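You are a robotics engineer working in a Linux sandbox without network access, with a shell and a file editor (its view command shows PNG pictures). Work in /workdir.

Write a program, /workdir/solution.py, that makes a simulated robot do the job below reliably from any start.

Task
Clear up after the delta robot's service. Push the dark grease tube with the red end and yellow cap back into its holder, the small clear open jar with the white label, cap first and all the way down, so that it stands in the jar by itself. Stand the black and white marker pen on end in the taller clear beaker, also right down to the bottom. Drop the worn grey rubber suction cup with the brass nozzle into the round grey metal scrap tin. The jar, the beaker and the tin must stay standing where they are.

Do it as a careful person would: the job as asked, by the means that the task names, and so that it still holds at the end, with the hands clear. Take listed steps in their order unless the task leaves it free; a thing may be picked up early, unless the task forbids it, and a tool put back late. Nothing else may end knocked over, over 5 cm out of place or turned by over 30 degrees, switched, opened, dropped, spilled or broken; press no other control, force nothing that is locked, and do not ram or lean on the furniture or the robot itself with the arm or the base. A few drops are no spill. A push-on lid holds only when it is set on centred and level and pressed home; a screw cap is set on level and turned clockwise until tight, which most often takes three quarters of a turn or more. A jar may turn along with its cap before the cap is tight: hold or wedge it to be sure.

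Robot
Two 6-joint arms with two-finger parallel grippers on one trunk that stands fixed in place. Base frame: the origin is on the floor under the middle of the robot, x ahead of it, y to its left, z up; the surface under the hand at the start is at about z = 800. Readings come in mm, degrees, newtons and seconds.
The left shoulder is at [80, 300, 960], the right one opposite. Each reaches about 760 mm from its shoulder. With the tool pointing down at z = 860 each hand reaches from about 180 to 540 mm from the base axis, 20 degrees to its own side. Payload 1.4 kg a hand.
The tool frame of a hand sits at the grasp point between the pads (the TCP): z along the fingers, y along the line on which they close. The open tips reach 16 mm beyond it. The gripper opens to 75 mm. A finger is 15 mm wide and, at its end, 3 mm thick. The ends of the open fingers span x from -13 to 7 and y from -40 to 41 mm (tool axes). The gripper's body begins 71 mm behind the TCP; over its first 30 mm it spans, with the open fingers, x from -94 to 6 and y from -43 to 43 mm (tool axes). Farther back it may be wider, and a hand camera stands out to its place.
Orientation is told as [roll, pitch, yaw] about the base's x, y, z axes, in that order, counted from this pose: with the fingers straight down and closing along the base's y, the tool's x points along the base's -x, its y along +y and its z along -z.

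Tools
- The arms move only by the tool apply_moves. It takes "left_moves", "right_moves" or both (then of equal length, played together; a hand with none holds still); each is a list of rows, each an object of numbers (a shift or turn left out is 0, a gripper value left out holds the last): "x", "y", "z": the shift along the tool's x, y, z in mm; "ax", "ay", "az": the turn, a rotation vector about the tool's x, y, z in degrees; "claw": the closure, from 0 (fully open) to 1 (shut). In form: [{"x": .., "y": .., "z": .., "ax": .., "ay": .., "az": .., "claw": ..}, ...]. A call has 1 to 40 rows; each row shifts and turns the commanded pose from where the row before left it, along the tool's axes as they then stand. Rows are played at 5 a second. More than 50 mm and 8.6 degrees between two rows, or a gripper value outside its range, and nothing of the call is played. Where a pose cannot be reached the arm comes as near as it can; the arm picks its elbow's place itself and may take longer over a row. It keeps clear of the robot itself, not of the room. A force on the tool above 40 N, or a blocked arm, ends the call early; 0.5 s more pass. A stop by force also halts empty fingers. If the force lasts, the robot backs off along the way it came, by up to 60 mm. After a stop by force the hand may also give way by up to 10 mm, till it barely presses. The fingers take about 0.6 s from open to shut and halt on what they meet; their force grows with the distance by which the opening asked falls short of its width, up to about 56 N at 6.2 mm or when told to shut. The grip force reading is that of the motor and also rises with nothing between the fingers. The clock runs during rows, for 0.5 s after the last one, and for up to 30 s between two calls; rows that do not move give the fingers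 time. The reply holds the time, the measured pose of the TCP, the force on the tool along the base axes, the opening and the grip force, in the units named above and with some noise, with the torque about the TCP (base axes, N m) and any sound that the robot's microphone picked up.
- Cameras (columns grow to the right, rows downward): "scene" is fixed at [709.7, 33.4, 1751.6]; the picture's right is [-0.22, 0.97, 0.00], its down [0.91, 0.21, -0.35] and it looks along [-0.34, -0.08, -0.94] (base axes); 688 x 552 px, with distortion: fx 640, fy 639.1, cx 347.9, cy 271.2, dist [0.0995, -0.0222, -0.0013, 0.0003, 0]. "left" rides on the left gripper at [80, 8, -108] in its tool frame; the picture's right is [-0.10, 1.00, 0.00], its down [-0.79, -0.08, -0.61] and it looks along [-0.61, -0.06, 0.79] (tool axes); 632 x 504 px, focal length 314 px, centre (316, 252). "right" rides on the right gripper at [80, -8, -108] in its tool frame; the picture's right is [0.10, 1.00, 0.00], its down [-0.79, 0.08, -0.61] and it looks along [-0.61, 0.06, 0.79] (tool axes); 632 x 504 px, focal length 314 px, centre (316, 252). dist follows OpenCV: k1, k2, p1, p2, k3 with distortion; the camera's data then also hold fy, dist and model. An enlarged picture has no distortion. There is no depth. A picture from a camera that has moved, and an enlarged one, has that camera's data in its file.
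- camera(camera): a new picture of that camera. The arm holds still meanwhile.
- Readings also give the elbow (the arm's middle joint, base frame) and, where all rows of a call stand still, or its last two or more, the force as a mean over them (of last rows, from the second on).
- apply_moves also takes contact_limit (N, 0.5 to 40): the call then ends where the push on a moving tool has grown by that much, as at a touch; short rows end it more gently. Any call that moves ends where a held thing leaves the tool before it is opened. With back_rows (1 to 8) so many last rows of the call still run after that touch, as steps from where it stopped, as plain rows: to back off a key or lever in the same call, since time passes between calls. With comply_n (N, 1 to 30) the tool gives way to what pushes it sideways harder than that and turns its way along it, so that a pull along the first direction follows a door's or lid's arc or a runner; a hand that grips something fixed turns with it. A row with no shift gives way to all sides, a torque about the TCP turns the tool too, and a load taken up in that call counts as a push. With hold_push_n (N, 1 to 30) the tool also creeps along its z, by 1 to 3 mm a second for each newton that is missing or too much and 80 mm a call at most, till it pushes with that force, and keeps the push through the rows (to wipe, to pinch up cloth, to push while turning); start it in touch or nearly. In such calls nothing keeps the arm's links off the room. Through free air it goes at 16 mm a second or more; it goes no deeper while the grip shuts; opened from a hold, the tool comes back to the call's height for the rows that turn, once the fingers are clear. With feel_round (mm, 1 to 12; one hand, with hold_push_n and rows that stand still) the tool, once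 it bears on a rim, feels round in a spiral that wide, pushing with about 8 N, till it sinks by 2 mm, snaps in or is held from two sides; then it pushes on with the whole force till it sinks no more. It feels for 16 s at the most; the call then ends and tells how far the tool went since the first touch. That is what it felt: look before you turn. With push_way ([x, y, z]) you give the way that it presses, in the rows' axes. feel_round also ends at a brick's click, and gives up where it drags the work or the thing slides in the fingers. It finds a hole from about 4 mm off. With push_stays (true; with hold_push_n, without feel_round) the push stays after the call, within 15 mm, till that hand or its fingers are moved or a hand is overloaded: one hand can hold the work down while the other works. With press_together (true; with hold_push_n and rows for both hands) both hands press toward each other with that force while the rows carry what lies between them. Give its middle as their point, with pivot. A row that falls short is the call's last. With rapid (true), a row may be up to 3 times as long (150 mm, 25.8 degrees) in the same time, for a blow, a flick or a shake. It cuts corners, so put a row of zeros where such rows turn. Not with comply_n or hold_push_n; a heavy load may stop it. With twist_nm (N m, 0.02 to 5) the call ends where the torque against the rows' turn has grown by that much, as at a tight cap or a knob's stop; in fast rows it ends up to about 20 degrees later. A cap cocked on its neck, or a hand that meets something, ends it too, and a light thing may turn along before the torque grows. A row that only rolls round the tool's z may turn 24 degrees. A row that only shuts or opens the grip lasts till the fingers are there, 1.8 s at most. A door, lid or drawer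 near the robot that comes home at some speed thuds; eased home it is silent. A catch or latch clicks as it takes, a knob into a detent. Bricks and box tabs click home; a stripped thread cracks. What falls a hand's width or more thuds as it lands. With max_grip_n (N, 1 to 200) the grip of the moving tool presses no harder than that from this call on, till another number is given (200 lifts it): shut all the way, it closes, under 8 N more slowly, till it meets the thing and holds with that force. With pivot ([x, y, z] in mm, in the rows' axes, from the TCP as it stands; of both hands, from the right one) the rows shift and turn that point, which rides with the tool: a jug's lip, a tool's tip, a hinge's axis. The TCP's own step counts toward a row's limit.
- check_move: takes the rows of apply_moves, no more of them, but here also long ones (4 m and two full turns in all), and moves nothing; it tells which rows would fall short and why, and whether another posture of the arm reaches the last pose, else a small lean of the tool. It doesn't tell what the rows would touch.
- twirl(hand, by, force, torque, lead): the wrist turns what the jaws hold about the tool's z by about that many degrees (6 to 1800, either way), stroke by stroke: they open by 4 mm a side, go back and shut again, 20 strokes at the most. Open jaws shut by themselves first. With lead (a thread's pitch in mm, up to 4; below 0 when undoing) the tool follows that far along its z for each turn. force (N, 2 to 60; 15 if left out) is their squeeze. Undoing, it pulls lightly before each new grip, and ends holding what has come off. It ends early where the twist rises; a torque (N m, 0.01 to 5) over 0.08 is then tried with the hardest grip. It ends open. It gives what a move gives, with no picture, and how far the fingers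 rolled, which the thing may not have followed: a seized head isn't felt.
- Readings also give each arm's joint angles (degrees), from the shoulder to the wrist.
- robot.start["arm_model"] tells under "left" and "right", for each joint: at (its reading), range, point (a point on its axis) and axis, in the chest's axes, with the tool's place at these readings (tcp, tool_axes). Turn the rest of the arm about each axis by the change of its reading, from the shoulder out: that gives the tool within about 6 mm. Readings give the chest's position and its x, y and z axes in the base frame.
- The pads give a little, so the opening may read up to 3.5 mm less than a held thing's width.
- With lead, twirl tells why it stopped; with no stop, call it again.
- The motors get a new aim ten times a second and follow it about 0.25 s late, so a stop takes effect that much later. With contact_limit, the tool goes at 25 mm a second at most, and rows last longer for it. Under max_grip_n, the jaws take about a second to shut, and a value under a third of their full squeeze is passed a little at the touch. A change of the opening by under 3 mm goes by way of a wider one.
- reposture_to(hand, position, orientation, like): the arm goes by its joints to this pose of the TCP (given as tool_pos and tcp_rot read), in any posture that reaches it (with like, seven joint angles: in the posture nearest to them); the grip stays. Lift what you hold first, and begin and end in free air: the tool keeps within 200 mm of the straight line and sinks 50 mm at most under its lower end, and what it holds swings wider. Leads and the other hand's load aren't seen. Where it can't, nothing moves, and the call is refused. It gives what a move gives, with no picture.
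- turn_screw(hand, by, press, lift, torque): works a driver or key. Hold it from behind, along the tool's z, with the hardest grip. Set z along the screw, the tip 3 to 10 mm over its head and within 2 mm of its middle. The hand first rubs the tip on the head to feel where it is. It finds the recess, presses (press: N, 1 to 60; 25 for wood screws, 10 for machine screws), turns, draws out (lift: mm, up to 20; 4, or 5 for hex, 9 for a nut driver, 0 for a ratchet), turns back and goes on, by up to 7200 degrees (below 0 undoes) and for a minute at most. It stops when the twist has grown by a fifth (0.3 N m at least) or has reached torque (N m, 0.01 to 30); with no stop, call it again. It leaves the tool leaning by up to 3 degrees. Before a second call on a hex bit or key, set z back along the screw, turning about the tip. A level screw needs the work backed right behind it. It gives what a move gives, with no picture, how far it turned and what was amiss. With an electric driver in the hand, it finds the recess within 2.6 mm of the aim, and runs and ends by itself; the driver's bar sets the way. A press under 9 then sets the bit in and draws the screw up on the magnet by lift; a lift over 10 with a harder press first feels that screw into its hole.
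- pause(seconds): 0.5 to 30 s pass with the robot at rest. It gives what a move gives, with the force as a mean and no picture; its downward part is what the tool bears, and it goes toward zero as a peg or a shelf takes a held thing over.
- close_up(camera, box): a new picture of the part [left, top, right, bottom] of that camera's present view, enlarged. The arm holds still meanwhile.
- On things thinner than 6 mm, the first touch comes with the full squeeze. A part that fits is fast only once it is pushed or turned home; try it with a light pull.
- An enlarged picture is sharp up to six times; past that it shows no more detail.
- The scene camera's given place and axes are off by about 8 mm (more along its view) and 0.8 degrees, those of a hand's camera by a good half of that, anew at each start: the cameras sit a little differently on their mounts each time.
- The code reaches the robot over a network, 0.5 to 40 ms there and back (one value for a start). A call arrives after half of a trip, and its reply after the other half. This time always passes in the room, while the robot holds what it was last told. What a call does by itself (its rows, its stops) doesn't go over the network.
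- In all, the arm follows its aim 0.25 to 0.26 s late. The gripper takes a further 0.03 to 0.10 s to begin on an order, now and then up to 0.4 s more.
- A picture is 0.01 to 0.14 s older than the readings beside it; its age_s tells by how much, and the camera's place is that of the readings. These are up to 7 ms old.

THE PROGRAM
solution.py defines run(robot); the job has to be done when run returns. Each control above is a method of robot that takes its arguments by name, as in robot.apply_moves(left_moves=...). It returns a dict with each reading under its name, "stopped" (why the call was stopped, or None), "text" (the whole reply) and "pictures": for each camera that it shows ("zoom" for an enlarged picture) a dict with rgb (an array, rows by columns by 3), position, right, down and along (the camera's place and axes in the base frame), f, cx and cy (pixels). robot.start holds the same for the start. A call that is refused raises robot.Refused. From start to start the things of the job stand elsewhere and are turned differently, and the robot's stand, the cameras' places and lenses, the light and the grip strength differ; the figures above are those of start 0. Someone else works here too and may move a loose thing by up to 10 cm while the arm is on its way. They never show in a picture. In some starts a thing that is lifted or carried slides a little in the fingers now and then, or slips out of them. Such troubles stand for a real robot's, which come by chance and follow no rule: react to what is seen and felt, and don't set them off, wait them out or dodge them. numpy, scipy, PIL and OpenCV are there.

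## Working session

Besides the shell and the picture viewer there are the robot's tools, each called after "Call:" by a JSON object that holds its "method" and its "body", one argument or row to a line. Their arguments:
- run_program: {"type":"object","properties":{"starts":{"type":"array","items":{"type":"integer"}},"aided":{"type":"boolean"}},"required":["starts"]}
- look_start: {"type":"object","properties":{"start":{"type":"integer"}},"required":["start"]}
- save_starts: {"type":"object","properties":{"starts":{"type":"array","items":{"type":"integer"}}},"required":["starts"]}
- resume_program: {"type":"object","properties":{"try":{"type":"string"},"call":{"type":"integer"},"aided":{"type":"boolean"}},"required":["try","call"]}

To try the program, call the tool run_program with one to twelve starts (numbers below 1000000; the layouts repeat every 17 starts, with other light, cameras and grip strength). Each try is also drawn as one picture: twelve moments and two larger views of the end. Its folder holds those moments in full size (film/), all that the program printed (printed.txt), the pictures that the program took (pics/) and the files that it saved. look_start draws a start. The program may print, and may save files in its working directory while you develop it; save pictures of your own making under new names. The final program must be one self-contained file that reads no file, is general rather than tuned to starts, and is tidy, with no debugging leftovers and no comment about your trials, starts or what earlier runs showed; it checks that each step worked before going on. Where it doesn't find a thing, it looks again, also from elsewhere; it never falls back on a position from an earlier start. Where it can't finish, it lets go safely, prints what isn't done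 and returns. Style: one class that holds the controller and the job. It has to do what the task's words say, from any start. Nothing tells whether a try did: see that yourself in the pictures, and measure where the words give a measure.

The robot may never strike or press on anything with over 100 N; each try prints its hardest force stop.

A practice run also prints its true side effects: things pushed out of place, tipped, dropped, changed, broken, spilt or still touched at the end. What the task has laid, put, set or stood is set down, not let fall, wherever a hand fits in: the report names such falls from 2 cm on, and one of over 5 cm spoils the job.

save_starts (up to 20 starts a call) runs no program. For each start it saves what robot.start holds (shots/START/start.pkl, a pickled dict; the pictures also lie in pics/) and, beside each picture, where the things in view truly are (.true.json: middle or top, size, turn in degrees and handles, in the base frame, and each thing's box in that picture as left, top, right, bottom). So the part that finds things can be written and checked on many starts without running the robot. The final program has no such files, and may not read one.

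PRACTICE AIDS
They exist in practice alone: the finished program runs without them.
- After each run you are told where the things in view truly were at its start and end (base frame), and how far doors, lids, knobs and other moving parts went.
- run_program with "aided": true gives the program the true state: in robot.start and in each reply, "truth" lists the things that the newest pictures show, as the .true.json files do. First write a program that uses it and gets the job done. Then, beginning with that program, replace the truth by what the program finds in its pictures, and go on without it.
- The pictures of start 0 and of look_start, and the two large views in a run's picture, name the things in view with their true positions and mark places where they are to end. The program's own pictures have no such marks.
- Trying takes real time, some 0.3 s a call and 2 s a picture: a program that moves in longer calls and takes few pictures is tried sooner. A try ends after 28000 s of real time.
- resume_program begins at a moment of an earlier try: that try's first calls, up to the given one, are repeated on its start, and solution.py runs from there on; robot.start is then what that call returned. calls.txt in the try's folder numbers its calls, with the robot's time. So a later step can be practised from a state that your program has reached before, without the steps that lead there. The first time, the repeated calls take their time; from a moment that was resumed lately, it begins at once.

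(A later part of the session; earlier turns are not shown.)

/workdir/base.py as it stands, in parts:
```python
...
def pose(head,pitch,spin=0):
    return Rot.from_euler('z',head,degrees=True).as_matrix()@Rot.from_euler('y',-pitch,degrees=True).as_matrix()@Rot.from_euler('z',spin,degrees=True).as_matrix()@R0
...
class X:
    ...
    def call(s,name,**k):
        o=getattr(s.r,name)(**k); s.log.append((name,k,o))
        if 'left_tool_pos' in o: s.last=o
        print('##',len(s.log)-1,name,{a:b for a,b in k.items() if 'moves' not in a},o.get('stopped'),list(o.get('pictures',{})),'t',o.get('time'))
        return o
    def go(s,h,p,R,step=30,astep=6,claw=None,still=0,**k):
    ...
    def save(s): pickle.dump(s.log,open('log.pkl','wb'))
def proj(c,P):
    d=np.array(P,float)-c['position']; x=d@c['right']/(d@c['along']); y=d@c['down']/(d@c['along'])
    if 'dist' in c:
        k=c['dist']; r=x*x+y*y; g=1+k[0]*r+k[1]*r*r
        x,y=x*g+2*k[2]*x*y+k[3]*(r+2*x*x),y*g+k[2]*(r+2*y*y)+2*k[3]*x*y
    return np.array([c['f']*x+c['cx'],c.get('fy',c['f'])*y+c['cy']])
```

```bash
cd /workdir/runs/002_start0; ls . pics film; head -c 5000 printed.txt; cat calls.txt | head -20
```

```text
.:
calls.txt
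film
film.png
log.pkl
pics
printed.txt
solution.py

film:
00_0s.png
01_6s.png
02_6s.png
03_11s.png
04_11s.png
05_16s.png
06_16s.png
07_25s.png
08_25s.png
09_25s.png
10_25s.png
11_25s.png

pics:
000_left.json
000_left.png
000_right.json
000_right.png
000_scene.json
000_scene.png
001_zoom.json
001_zoom.png
002_zoom.json
002_zoom.png
003_zoom.json
003_zoom.png
004_zoom.json
004_zoom.png
005_zoom.json
005_zoom.png
006_zoom.json
006_zoom.png
009_left.json
009_left.png
011_left.json
011_left.png
014_left.json
014_left.png
016_left.json
016_left.png
021_right.json
021_right.png
023_right.json
023_right.png
025_right.json
025_right.png
028_right.json
028_right.png
031_right.json
031_right.png
033_right.json
033_right.png
036_scene.json
036_scene.png
037_zoom.json
037_zoom.png
{'grease tube': array([420., 150., 875.]), 'nut jar': array([480.,  20., 834.]), 'worn suction cup': array([ 551., -209.,  823.]), 'scrap tin': array([653., -75., 830.]), 'marker pen': array([ 370., -120.,  809.]), 'water beaker': array([506., -97., 850.]), 'down key': array([ 538., -342.,  867.]), 'out key': array([ 530., -435.,  867.]), 'jog-left key': array([ 574., -392.,  867.]), 'red reject tray': array([590., 300., 815.]), 'up key': array([ 608., -342.,  867.]), 'spray bottle': array([550., 460., 935.]), 'jog-right key': array([ 574., -478.,  867.]), 'in key': array([ 616., -435.,  867.]), 'sample tile': array([590., 135., 809.]), 'blue tile tray': array([590., 135., 815.])}
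## 1 close_up {'camera': 'scene', 'box': [416, 273, 530, 365]} None ['zoom'] t None
## 2 close_up {'camera': 'scene', 'box': [317, 300, 431, 392]} None ['zoom'] t None
## 3 close_up {'camera': 'scene', 'box': [244, 218, 358, 310]} None ['zoom'] t None
## 4 close_up {'camera': 'scene', 'box': [234, 297, 348, 389]} None ['zoom'] t None
## 5 close_up {'camera': 'scene', 'box': [153, 314, 267, 406]} None ['zoom'] t None
## 6 close_up {'camera': 'scene', 'box': [223, 405, 337, 497]} None ['zoom'] t None
6.04 times; it has an f, cx and cy of its own
{'position': array([ 709.7,   33.4, 1751.6]), 'right': array([-0.2,  1. ,  0. ]), 'down': array([ 0.9,  0.2, -0.4]), 'along': array([-0.3, -0.1, -0.9]), 'f': 3865.7, 'cx': 751.1, 'cy': -803.9, 'age_s': 0.086} (548, 688, 3)
## 7 apply_moves {} None [] t 1.7
   left want [300. 300. 960.] err [ 2.2  0.4 -0.9] rot err [0.2 0.  0.1] F [5.3, 0.4, 2.6] gap 75.1 0.1 q [0.0, 3.3, 0.0, 106.0, 70.7, 90.2, 0.1]
time: 1.7
left_tool_pos: [302.2, 300.4, 959.1]
left_tcp_rot: [0.2, 0.0, 0.1]
left_force: [5.3, 0.4, 2.6]
left_moment: [0.04, 0.0, 0.0]
left_finger_gap: 75.1
left_finger_force: 0.1
left_joint angles: [0.0, 3.3, 0.0, 106.0, 70.7, 90.2, 0.1]
left_elbow: [95.1, 300.2, 1224.0]
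right_tool_pos: [396.9, -299.2, 884.1]
right_tcp_rot: [-0.4, 0.0, 0.6]
right_force: [0.2, -0.2, -0.7]
right_moment: [-0.01, 0.0, 0.03]
right_finger_gap: 75.1
right_finger_force: 0.1
right_joint angles: [0.3, 26.8, 0.0, 93.3, 59.9, 90.4, -0.3]
right_elbow: [198.8, -299.1, 1196.1]
left joints allow a turn about the tool's z of: [120.0, -120.0]
chest position: [-0.0, -0.0, 960.1]
chest axes: [[1.0, 0.0, 0.0], [0.0, 1.0, 0.0], [0.0, 0.0, 1.0]]
## 8 apply_moves {} None [] t 3.2
   left want [ 320.  220. 1000.] err [-1.   0.7  0.4] rot err [0.1 0.6 0.6] F [3.8, 0.1, 0.6] gap 75.1 0.0 q [16.8, -8.5, 0.0, 107.6, 61.5, 89.0, -2.5]
## 9 camera {'camera': 'left'} None ['left'] t None
## 10 apply_moves {} None [] t 4.4
   left want [ 370.  170. 1000.] err [-1.2  1.2 -1.1] rot err [ 0.2  0.7 -0.1] F [-6.1, 2.5, -4.7] gap 75.1 0.2 q [22.9, -3.7, 0.0, 106.0, 48.4, 91.2, 2.4]
## 11 camera {'camera': 'left'} None ['left'] t None
## 12 apply_moves {} None [] t 5.7
   left want [ 420.   80. 1000.] err [2.1 0.  0.5] rot err [-0.  -0.2  0.6] F [-5.0, 4.3, -4.3] gap 75.1 0.1 q [31.6, 15.1, 0.0, 85.1, 49.5, 91.1, 1.7]
## 13 camera {'camera': 'left'} None ['left'] t None
## 14 apply_moves {} None [] t 7.1
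   left want [450.  30. 930.] err [-1.2  4.1  0.2] rot err [0.6 0.4 0.3] F [-3.2, 3.6, -0.6] gap 75.1 0.0 q [34.7, 27.4, 0.0, 83.9, 39.4, 91.2, 1.6]
## 15 camera {'camera': 'left'} None ['left'] t None
## 16 apply_moves {} None [] t 8.6
   left want [ 380.  100. 1020.] err [ 3.8 -2.6  0.1] rot err [-0.1 -0.1 -0.1] F [1.4, -1.6, 0.0] gap 75.1 0.0 q [32.3, 6.3, 0.0, 91.1, 52.6, 91.2, 1.9]
## 17 apply_moves {} None [] t 10.8
   left want [ 250.  300. 1000.] err [ 1.7 -0.5 -0.2] rot err [ 0.2 -0.5  0. ] F [2.6, -0.6, 1.2] gap 75.1 0.0 q [0.3, -17.3, 0.0, 113.8, 73.1, 90.3, 0.4]
## 18 apply_moves {} None [] t 12.1
   right want [ 350. -250.  980.] err [ 0.3 -2.9 -3.3] rot err [ 0.   0.3 -0.1] F [0.4, -0.5, -1.5] gap 75.1 0.0 q [9.2, 5.4, 0.0, 98.8, 66.1, 89.8, -0.7]
## 19 camera {'camera': 'right'} None ['right'] t None
## 20 apply_moves {} None [] t 13.6
   right want [ 370. -120.  950.] err [ 0.8 -2.4 -2.7] rot err [ 0.1  0.2 -0.6] F [-5.1, -3.3, -1.7] gap 75.1 0.1 q [29.6, 19.6, 0.0, 88.1, 62.5, 89.8, 0.2]
## 21 camera {'camera': 'right'} None ['right'] t None
## 22 apply_moves {} None [] t 15.2
   right want [ 480. -210.  960.] err [-0.4 -0.3 -2.6] rot err [-0.6  0.5  0.2] F [0.9, 1.3, 0.9] gap 75.1 0.0 q [12.2, 17.3, 0.0, 91.9, 41.4, 90.4, -0.2]
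## 23 camera {'camera': 'right'} None ['right'] t None
## 24 apply_moves {} None [] t 16.3
   right want [ 510. -215.  880.] err [1.  2.3 6.7] rot err [-0.3 -0.5 -0. ] F [1.1, 1.9, 3.0] gap 75.1 0.0 q [11.0, 26.2, 0.0, 96.1, 27.3, 89.7, -1.1]
## 25 camera {'camera': 'right'} None ['right'] t None
## 26 apply_moves {} None [] t 17.9
   right want [ 480. -210. 1000.] err [ 1.6 -0.7 -7.1] rot err [-0.1  0.7  0.1] F [4.5, 0.2, 0.1] gap 75.1 0.0 q [11.9, 17.6, 0.0, 83.4, 49.7, 89.9, -0.2]
## 27 apply_moves {} None [] t 19.2
   right want [ 500. -110. 1000.] err [ 0.7 -2.4  1.8] rot err [ 0.1 -0.3  0.2] F [-0.3, -1.1 0.0 s close_up
2 0.1 s close_up
3 0.1 s close_up
4 0.1 s close_up
5 0.1 s close_up
6 0.2 s close_up
7 1.7 s apply_moves
8 3.2 s apply_moves
9 3.2 s camera
10 4.4 s apply_moves
11 4.4 s camera
12 5.7 s apply_moves
13 5.7 s camera
14 7.1 s apply_moves
15 7.1 s camera
16 8.6 s apply_moves
17 10.8 s apply_moves
18 12.1 s apply_moves
19 12.1 s camera
20 13.6 s apply_moves
```

View /workdir/runs/002_start0/film.png

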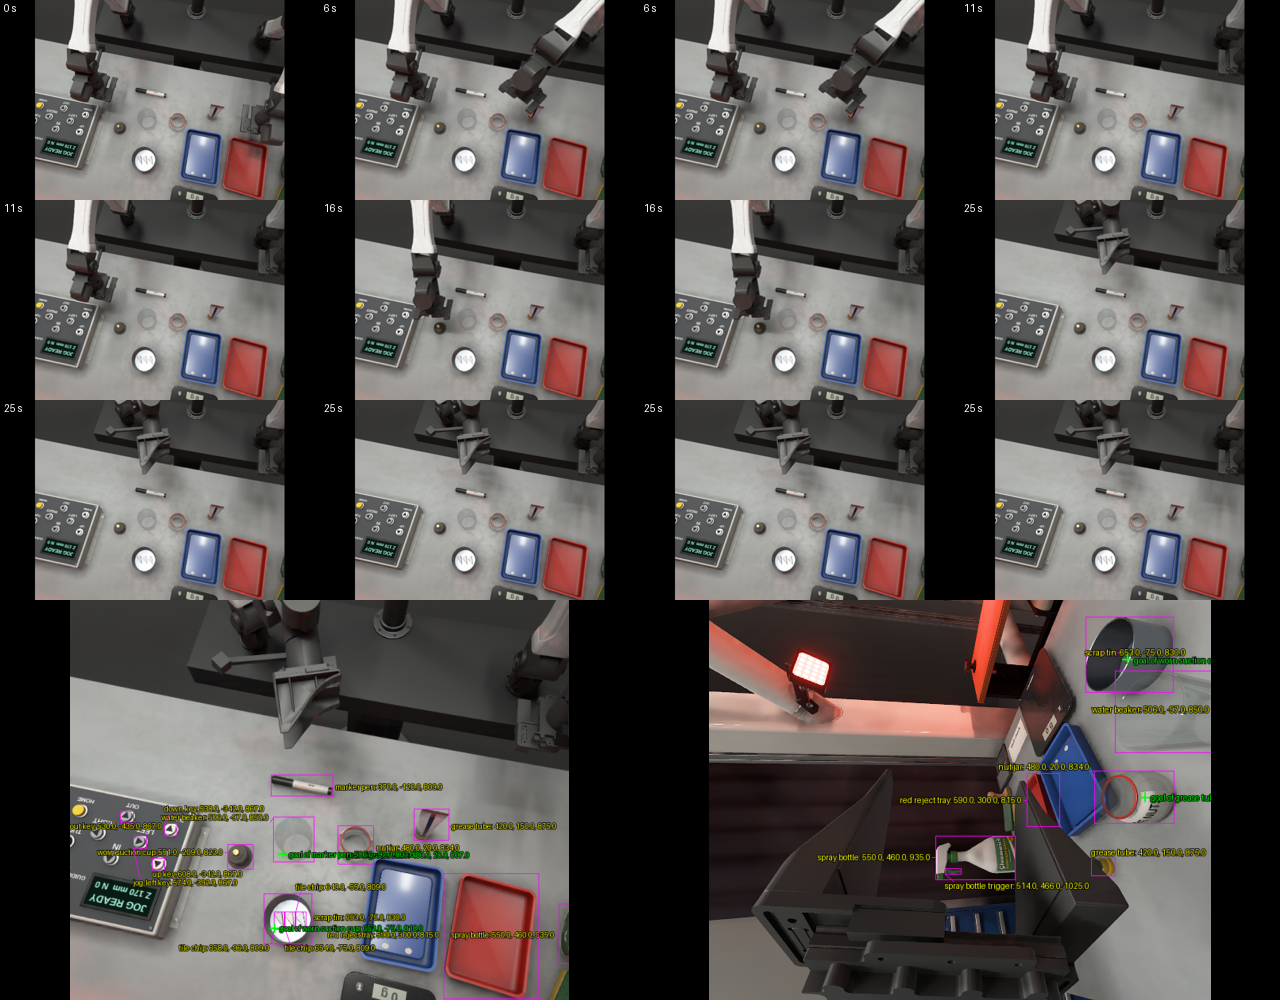

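```bash
cd /workdir; cat > mont.py <<'E'
import sys
from PIL import Image, ImageDraw
def mont(out,files,cols=3,scale=1.0):
    ims=[Image.open(f).convert('RGB') if isinstance(f,str) else Image.fromarray(f) for f in files]
    w=int(max(i.width for i in ims)*scale);h=int(max(i.height for i in ims)*scale)
    W=Image.new('RGB',(w*cols,h*((len(ims)+cols-1)//cols)))
    for k,i in enumerate(ims):
        i=i.resize((int(i.width*scale),int(i.height*scale)),Image.LANCZOS)
        if isinstance(files[k],str): ImageDraw.Draw(i).text((3,3),files[k].split('/')[-1],fill=(255,255,0))
        W.paste(i,((k%cols)*w,(k//cols)*h))
    W.save(out)
if __name__=='__main__': mont(sys.argv[1],sys.argv[4:],int(sys.argv[2]),float(sys.argv[3]))
E
P=runs/002_start0/pics; python3 mont.py tmp/a.png 3 0.8 $P/00[1-6]_zoom.png; python3 mont.py tmp/b.png 3 1 $P/009_left.png $P/01[146]_left.png $P/02[13]_right.png;  python3 mont.py tmp/c.png 3 1 $P/02[58]_right.png $P/03[13]_right.png $P/037_zoom.png
```

```text
(no output)
```

View /workdir/tmp/a.png

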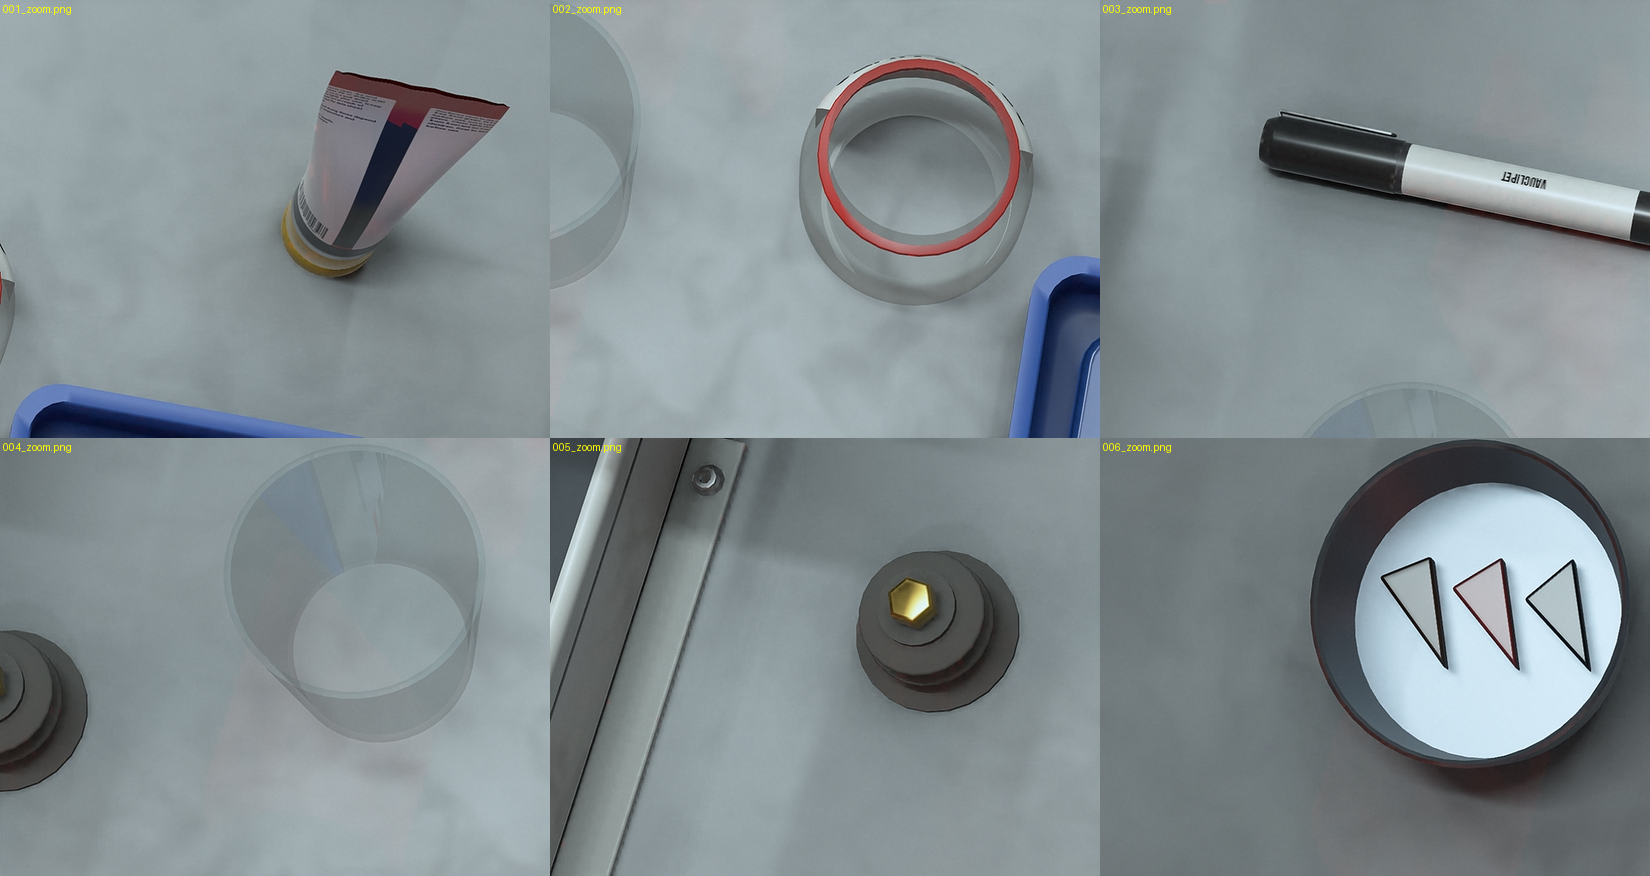

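View /workdir/tmp/b.png

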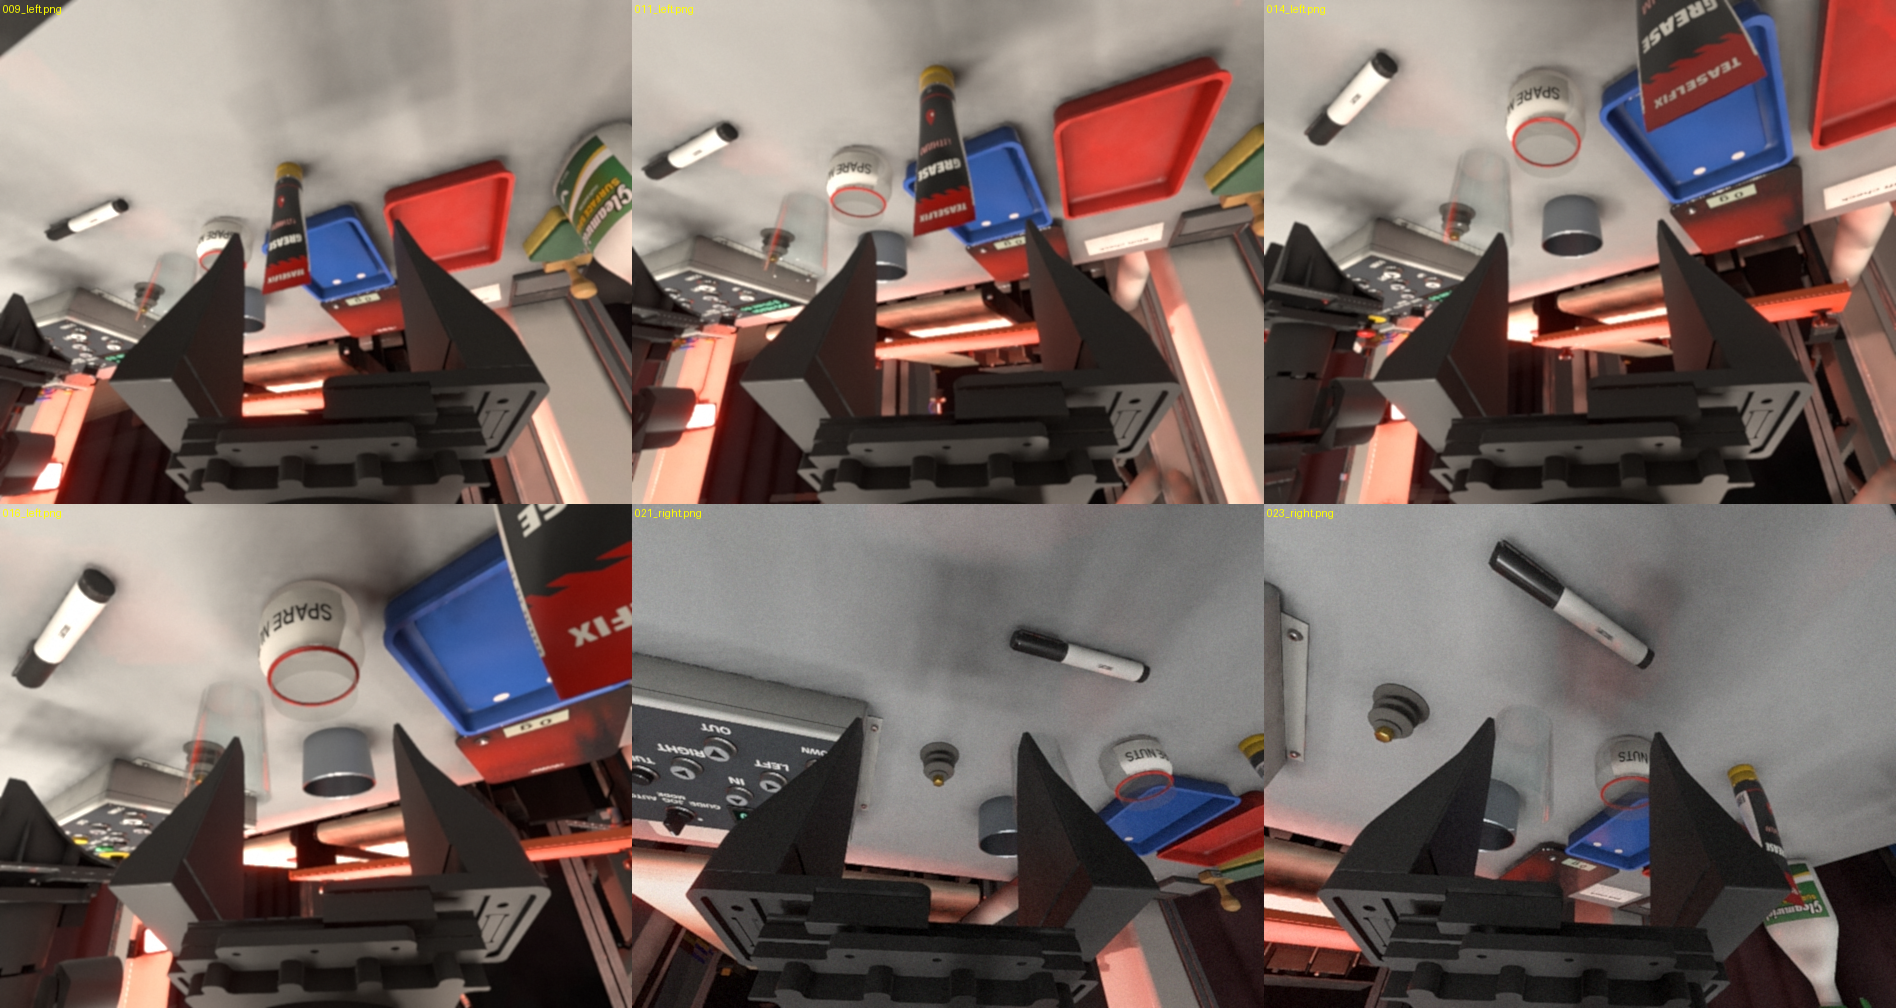

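View /workdir/tmp/c.png

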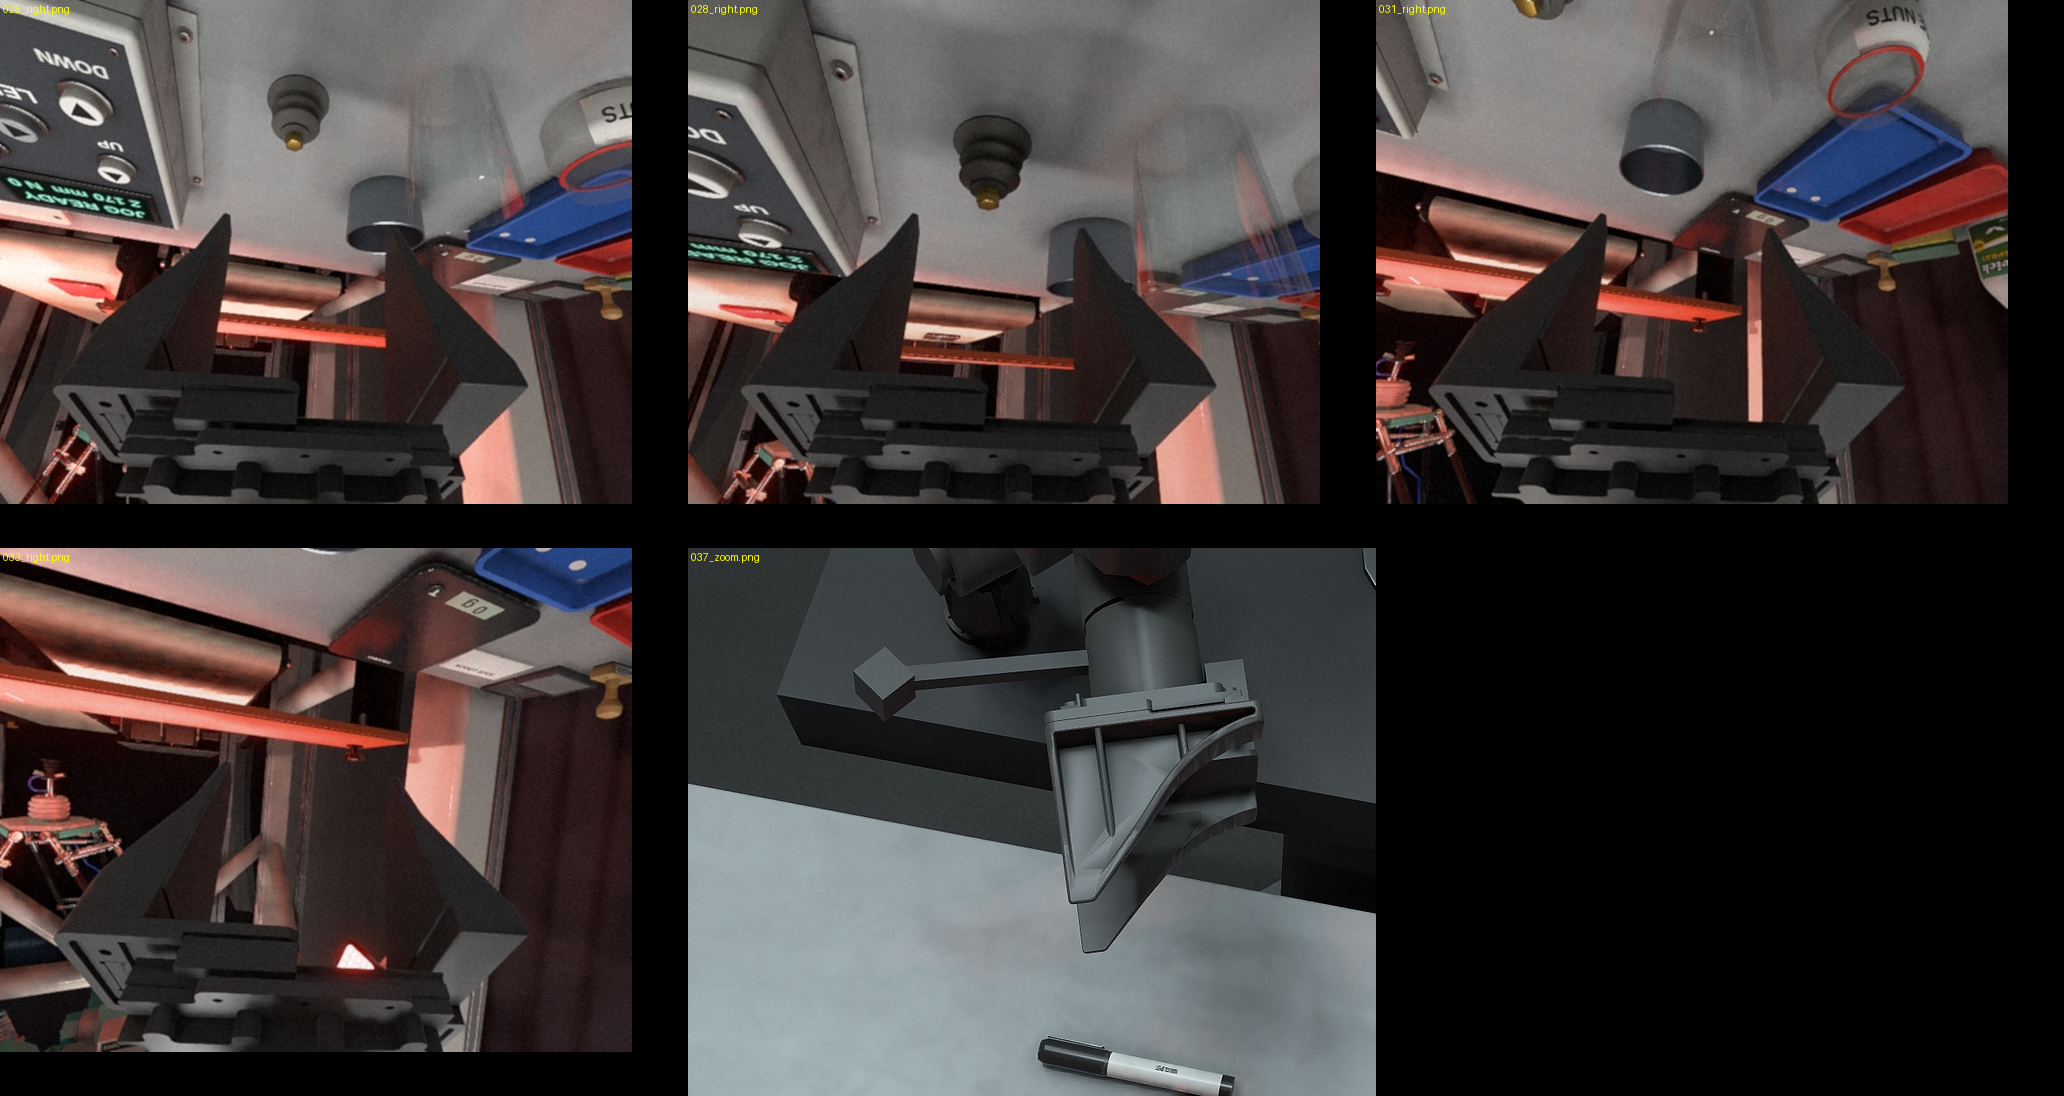

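```bash
cd /workdir; cat > e2.py <<'E'
def run(robot):
    x=X(robot)
    T={t['name']:np.array(t['centre']) for t in robot.start['truth']}
    def zoom(h,n,half):
        o=x.call('camera',camera=h); c=o['pictures'][h]
        b=[t['box'] for t in o['truth'] if t['name']==n]
        u=np.array([(b[0][0]+b[0][2])/2,(b[0][1]+b[0][3])/2]) if b else proj(c,T[n])
        u=np.clip(u,[half*1.25,half],[632-half*1.25,504-half])
        x.call('close_up',camera=h,box=[int(u[0]-half*1.25),int(u[1]-half),int(u[0]+half*1.25),int(u[1]+half)])
    x.go('left',[280,300,900],pose(0,10))
    x.go('left',[300,215,880],pose(-20,35)); zoom('left','grease tube',130)
    x.go('left',[300,230,900],pose(-35,35))
    x.go('left',[370,85,880],pose(-33,38)); zoom('left','nut jar',70);  zoom('left','water beaker',70)
    x.go('left',[300,200,960],pose(-25,25))
    x.go('left',[250,300,1000],pose(0,10))
    x.go('right',[350,-250,950],pose(10,10))
    x.go('right',[470,-220,870],pose(12,38)); zoom('right','worn suction cup',45); zoom('right','scrap tin',50); zoom('right','water beaker',90)
    x.go('right',[330,-170,950],pose(20,20))
    x.go('right',[350,-125,860],pose(10,10)); zoom('right','marker pen',100)
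    x.go('right',[340,-20,900],pose(50,35)); zoom('right','grease tube',100); zoom('right','nut jar',70)
    x.go('right',[340,-120,1050],pose(30,35))
    sc=robot.start['pictures']['scene']
    for P,R,cl in [([480,-100,1150],pose(20,75,90),0),([480,-100,1150],pose(20,75,0),0),([480,-100,1150],pose(20,75,-90),1),([480,-100,1150],pose(20,75,0),1)]:
        x.go('right',P,R,claw=cl)
        u=proj(sc,np.array(P)-70*R[:,2]);x.call('close_up',camera='scene',box=[int(u[0]-165),max(0,int(u[1]-130)),int(u[0]+165),max(0,int(u[1]-130))+260])
    x.call('camera',camera='right')
    x.save()
E
cat base.py e2.py > solution.py
```

```text
(no output)
```

Call:
{"method": "run_program", "body": {
  "starts": [0],
  "aided": true
}}

```text
start 0: the program crashed; ended at 3 s after 3 calls; force stops 0; side effects: none; picture: runs/003_start0/film.png
truly, at the start (base frame, mm): grease tube middle [420.0, 150.0, 875.0], turned -90.0 degrees; nut jar middle [480.0, 20.0, 834.0], turned -90.0 degrees; worn suction cup middle [551.0, -209.0, 823.0], turned 54.0 degrees; scrap tin middle [653.0, -75.0, 830.0], turned -160.0 degrees; marker pen middle [370.0, -120.0, 809.0], turned -90.0 degrees; water beaker middle [506.0, -97.0, 850.0], turned 136.0 degrees; down key middle [538.0, -342.0, 867.0], slid to -0.0 (shut 0.0, open 4.0); out key middle [530.0, -435.0, 867.0], slid to -0.0 (shut 0.0, open 4.0); jog-left key middle [574.0, -392.0, 867.0], slid to -0.0 (shut 0.0, open 4.0); red reject tray middle [590.0, 300.0, 815.0], turned -93.0 degrees; up key middle [608.0, -342.0, 867.0], slid to -0.0 (shut 0.0, open 4.0); spray bottle middle [550.0, 460.0, 935.0], turned -10.0 degrees; jog-right key middle [574.0, -478.0, 867.0], slid to -0.0 (shut 0.0, open 4.0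); in key middle [616.0, -435.0, 867.0], slid to -0.0 (shut 0.0, open 4.0); sample tile middle [590.0, 135.0, 809.0], turned -89.0 degrees; blue tile tray middle [590.0, 135.0, 815.0], turned -88.0 degrees
truly, at the end (base frame, mm): grease tube middle [420.0, 150.0, 875.0], turned -90.0 degrees; nut jar middle [480.0, 20.0, 834.0], turned -90.0 degrees; worn suction cup middle [551.0, -209.0, 823.0], turned 54.0 degrees; scrap tin middle [653.0, -75.0, 830.0], turned -160.0 degrees; marker pen middle [370.0, -120.0, 809.0], turned -90.0 degrees; water beaker middle [506.0, -97.0, 850.0], turned 136.0 degrees; down key middle [538.0, -342.0, 867.0], slid to -0.0 (shut 0.0, open 4.0); out key middle [530.0, -435.0, 867.0], slid to -0.0 (shut 0.0, open 4.0); jog-left key middle [574.0, -392.0, 867.0], slid to -0.0 (shut 0.0, open 4.0); up key middle [608.0, -342.0, 867.0], slid to -0.0 (shut 0.0, open 4.0); jog-right key middle [574.0, -478.0, 867.0], slid to -0.0 (shut 0.0, open 4.0); in key middle [616.0, -435.0, 867.0], slid to -0.0 (shut 0.0, open 4.0); home key middle [538.0, -530.0, 867.0], slid to -0.0 (shut 0.0, open 4.0); sample tile middle [590.0, 135.0, 809.0], turned -89.0 degrees; red reject tray middle [590.0, 300.0, 815.0], turned -93.0 degrees; blue tile tray middle [590.0, 135.0, 815.0], turned -88.0 degrees
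truly, parts that move: down key slides from 0 (shut) to 4 (open) mm: -0 at the start, -0 to -0 on the way, -0 at the end; out key slides from 0 (shut) to 4 (open) mm: -0 at the start, -0 to -0 on the way, -0 at the end; jog-left key slides from 0 (shut) to 4 (open) mm: -0 at the start, -0 to -0 on the way, -0 at the end; up key slides from 0 (shut) to 4 (open) mm: -0 at the start, -0 to -0 on the way, -0 at the end; jog-right key slides from 0 (shut) to 4 (open) mm: -0 at the start, -0 to -0 on the way, -0 at the end; in key slides from 0 (shut) to 4 (open) mm: -0 at the start, -0 to -0 on the way, -0 at the end; home key slides from 0 (shut) to 4 (open) mm: -0 at the start, -0 to -0 on the way, -0 at the end; turn key slides from 0 (shut) to 4 (open) mm: -0 at the start, -0 to -0 on the way, -0 at the end
## 1 apply_moves {} None [] t 1.4
   left want [280. 300. 900.] err [-0.6 -0.5  0.1] rot err [0.3 0.4 0.1] F [4.1, 1.6, 2.3] gap 75.1 0.1 q [0.3, -8.2, 0.0, 129.7, 48.8, 90.3, 0.3]
## 2 apply_moves {} None [] t 3.1
   left want [300. 215. 880.] err [ 0.3 -0.9  1.1] rot err [-0.3  0.5  0.6] F [0.4, 0.9, 0.0] gap 75.1 0.0 q [19.3, -21.2, 0.0, 148.9, 17.7, 89.5, 0.1]
## 3 camera {'camera': 'left'} None ['left'] t None
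Traceback (most recent call last):
  File "solution.py", line 52, in run
    x.go('left',[300,215,880],pose(-20,35)); zoom('left','grease tube',130)
                                             ~~~~^^^^^^^^^^^^^^^^^^^^^^^^^^
  File "solution.py", line 47, in zoom
    b=[t['box'] for t in o['truth'] if t['name']==n]
       ~^^^^^^^
KeyError: 'box'
```

```bash
cd /workdir; python3 - <<'E'
s=open('e2.py').read()
s=s.replace("""        b=[t['box'] for t in o['truth'] if t['name']==n]
        u=np.array([(b[0][0]+b[0][2])/2,(b[0][1]+b[0][3])/2]) if b else proj(c,T[n])
""","""        u=proj(c,T[n]); half=half*1.25
""")
open('e2.py','w').write(s)
E
cat base.py e2.py > solution.py
```

```text
(no output)
```

Call:
{"method": "run_program", "body": {
  "starts": [0],
  "aided": true
}}

```text
start 0: the program ran to its end; ended at 34 s after 39 calls; force stops 0; side effects: none; picture: runs/004_start0/film.png
truly, at the start (base frame, mm): grease tube middle [420.0, 150.0, 875.0], turned -90.0 degrees; nut jar middle [480.0, 20.0, 834.0], turned -90.0 degrees; worn suction cup middle [551.0, -209.0, 823.0], turned 54.0 degrees; scrap tin middle [653.0, -75.0, 830.0], turned -160.0 degrees; marker pen middle [370.0, -120.0, 809.0], turned -90.0 degrees; water beaker middle [506.0, -97.0, 850.0], turned 136.0 degrees; down key middle [538.0, -342.0, 867.0], slid to -0.0 (shut 0.0, open 4.0); out key middle [530.0, -435.0, 867.0], slid to -0.0 (shut 0.0, open 4.0); jog-left key middle [574.0, -392.0, 867.0], slid to -0.0 (shut 0.0, open 4.0); red reject tray middle [590.0, 300.0, 815.0], turned -93.0 degrees; up key middle [608.0, -342.0, 867.0], slid to -0.0 (shut 0.0, open 4.0); spray bottle middle [550.0, 460.0, 935.0], turned -10.0 degrees; jog-right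 key middle [574.0, -478.0, 867.0], slid to -0.0 (shut 0.0, open 4.0); in key middle [616.0, -435.0, 867.0], slid to -0.0 (shut 0.0, open 4.0); sample tile middle [590.0, 135.0, 809.0], turned -89.0 degrees; blue tile tray middle [590.0, 135.0, 815.0], turned -88.0 degrees
truly, at the end (base frame, mm): grease tube middle [420.0, 150.0, 875.0], turned -90.0 degrees; nut jar middle [480.0, 20.0, 834.0], turned -90.0 degrees; worn suction cup middle [551.0, -209.0, 823.0], turned 54.0 degrees; scrap tin middle [653.0, -75.0, 830.0], turned -160.0 degrees; marker pen middle [370.0, -120.0, 809.0], turned -90.0 degrees; water beaker middle [506.0, -97.0, 850.0], turned 136.0 degrees; spray bottle middle [550.0, 460.0, 935.0], turned -10.0 degrees; down key middle [538.0, -342.0, 867.0], slid to -0.0 (shut 0.0, open 4.0); tile chip middle [654.0, -75.0, 809.0], turned -160.0 degrees; tile chip middle [649.0, -55.0, 809.0], turned -160.0 degrees; tile chip middle [658.0, -96.0, 809.0], turned -160.0 degrees; red reject tray middle [590.0, 300.0, 815.0], turned -93.0 degrees; up key middle [608.0, -342.0, 867.0], slid to -0.0 (shut 0.0, open 4.0); jog-left key middle [574.0, -392.0, 867.0], slid to -0.0 (shut 0.0, open 4.0); sample tile middle [590.0, 135.0, 809.0], turned -89.0 degrees; blue tile tray middle [590.0, 135.0, 815.0], turned -88.0 degrees
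truly, parts that move: down key slides from 0 (shut) to 4 (open) mm: -0 at the start, -0 to -0 on the way, -0 at the end; out key slides from 0 (shut) to 4 (open) mm: -0 at the start, -0 to -0 on the way, -0 at the end; jog-left key slides from 0 (shut) to 4 (open) mm: -0 at the start, -0 to -0 on the way, -0 at the end; up key slides from 0 (shut) to 4 (open) mm: -0 at the start, -0 to -0 on the way, -0 at the end; jog-right key slides from 0 (shut) to 4 (open) mm: -0 at the start, -0 to -0 on the way, -0 at the end; in key slides from 0 (shut) to 4 (open) mm: -0 at the start, -0 to -0 on the way, -0 at the end; home key slides from 0 (shut) to 4 (open) mm: -0 at the start, -0 to -0 on the way, -0 at the end; turn key slides from 0 (shut) to 4 (open) mm: -0 at the start, -0 to -0 on the way, -0 at the end
e ['zoom'] t None
## 19 camera {'camera': 'right'} None ['right'] t None
## 20 close_up {'camera': 'right', 'box': [347, 135, 628, 360]} None ['zoom'] t None
## 21 apply_moves {} None [] t 14.0
   right want [ 330. -170.  950.] err [ 4.3  0.6 -6.4] rot err [-0.2  0.6  0.3] F [0.8, -1.3, -3.1] gap 75.1 0.0 q [25.7, -0.8, 0.0, 113.5, 48.0, 91.8, 5.1]
## 22 apply_moves {} None [] t 15.4
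   right want [ 350. -125.  860.] err [-1.9 -2.9 -2.2] rot err [-0.2  0.4  0.1] F [-2.4, -2.2, 0.1] gap 75.1 0.0 q [30.0, 19.9, 0.0, 108.7, 42.3, 93.3, 19.7]
## 23 camera {'camera': 'right'} None ['right'] t None
## 24 close_up {'camera': 'right', 'box': [164, 88, 476, 338]} None ['zoom'] t None
## 25 apply_moves {} None [] t 17.5
   right want [340. -20. 900.] err [ 0.4 -2.9 -3.3] rot err [-0.4  0.5 -0.7] F [0.2, -0.1, -0.5] gap 75.1 0.0 q [43.8, 9.6, 0.0, 117.6, 18.6, 86.9, -4.5]
## 26 camera {'camera': 'right'} None ['right'] t None
## 27 close_up {'camera': 'right', 'box': [197, 162, 510, 412]} None ['zoom'] t None
## 28 camera {'camera': 'right'} None ['right'] t None
## 29 close_up {'camera': 'right', 'box': [107, 128, 326, 303]} None ['zoom'] t None
## 30 apply_moves {} None [] t 19.6
   right want [ 340. -120. 1050.] err [-0.6  1.6 -6.7] rot err [-0.5  0.6  0.8] F [-1.2, -0.6, -2.9] gap 75.1 0.1 q [33.6, -7.3, 0.0, 100.9, 52.3, 91.7, 2.2]
## 31 apply_moves {} None [] t 23.4
   right want [ 480. -100. 1150.] err [-0.4  1.7  0.8] rot err [-0.1  0.3 -0.1] F [1.2, 2.6, 3.3] gap 75.1 0.1 q [36.6, -5.9, 0.0, 111.4, 0.4, 106.0, -85.5]
## 32 close_up {'camera': 'scene', 'box': [98, 48, 428, 308]} None ['zoom'] t None
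## 33 apply_moves {} None [] t 26.9
   right want [ 480. -100. 1150.] err [ 0.6  0.5 -3.8] rot err [-0.6  0.1 -0.1] F [1.1, 0.6, 0.3] gap 75.1 0.1 q [28.2, -5.1, 0.0, 102.2, 8.4, 98.2, 1.7]
## 34 close_up {'camera': 'scene', 'box': [98, 48, 428, 308]} None ['zoom'] t None
## 35 apply_moves {} None [] t 30.5
   right want [ 480. -100. 1150.] err [ 1.5  1.3 -2.4] rot err [-0.7  0.5  0.2] F [1.4, 1.8, 2.7] gap 0.0 42.7 q [20.2, -8.3, 0.0, 114.0, 0.0, 90.1, 89.5]
## 36 close_up {'camera': 'scene', 'box': [98, 48, 428, 308]} None ['zoom'] t None
## 37 apply_moves {} None [] t 34.0
   right want [ 480. -100. 1150.] err [-0.6 -0.5 -1.6] rot err [ 0.4  0.  -0.1] F [1.2, -1.1, 0.5] gap 0.0 42.7 q [28.0, -5.7, 0.0, 102.6, 8.1, 97.7, 2.4]
## 38 close_up {'camera': 'scene', 'box': [98, 48, 428, 308]} None ['zoom'] t None
## 39 camera {'camera': 'right'} None ['right'] t None
```

```bash
cd /workdir; P=runs/004_start0/pics; ls $P/*zoom.png | xargs -n1 basename | tr '\n' ' '; Z=($(ls $P/*zoom.png)); python3 mont.py tmp/a.png 3 0.9 ${Z[@]:0:9}; python3 mont.py tmp/b.png 3 0.9 ${Z[@]:9:4} $(ls $P/*right.png | tail -1)
```

```text
004_zoom.png 009_zoom.png 011_zoom.png 018_zoom.png 020_zoom.png 022_zoom.png 026_zoom.png 030_zoom.png 032_zoom.png 036_zoom.png 038_zoom.png 041_zoom.png 043_zoom.png 
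```

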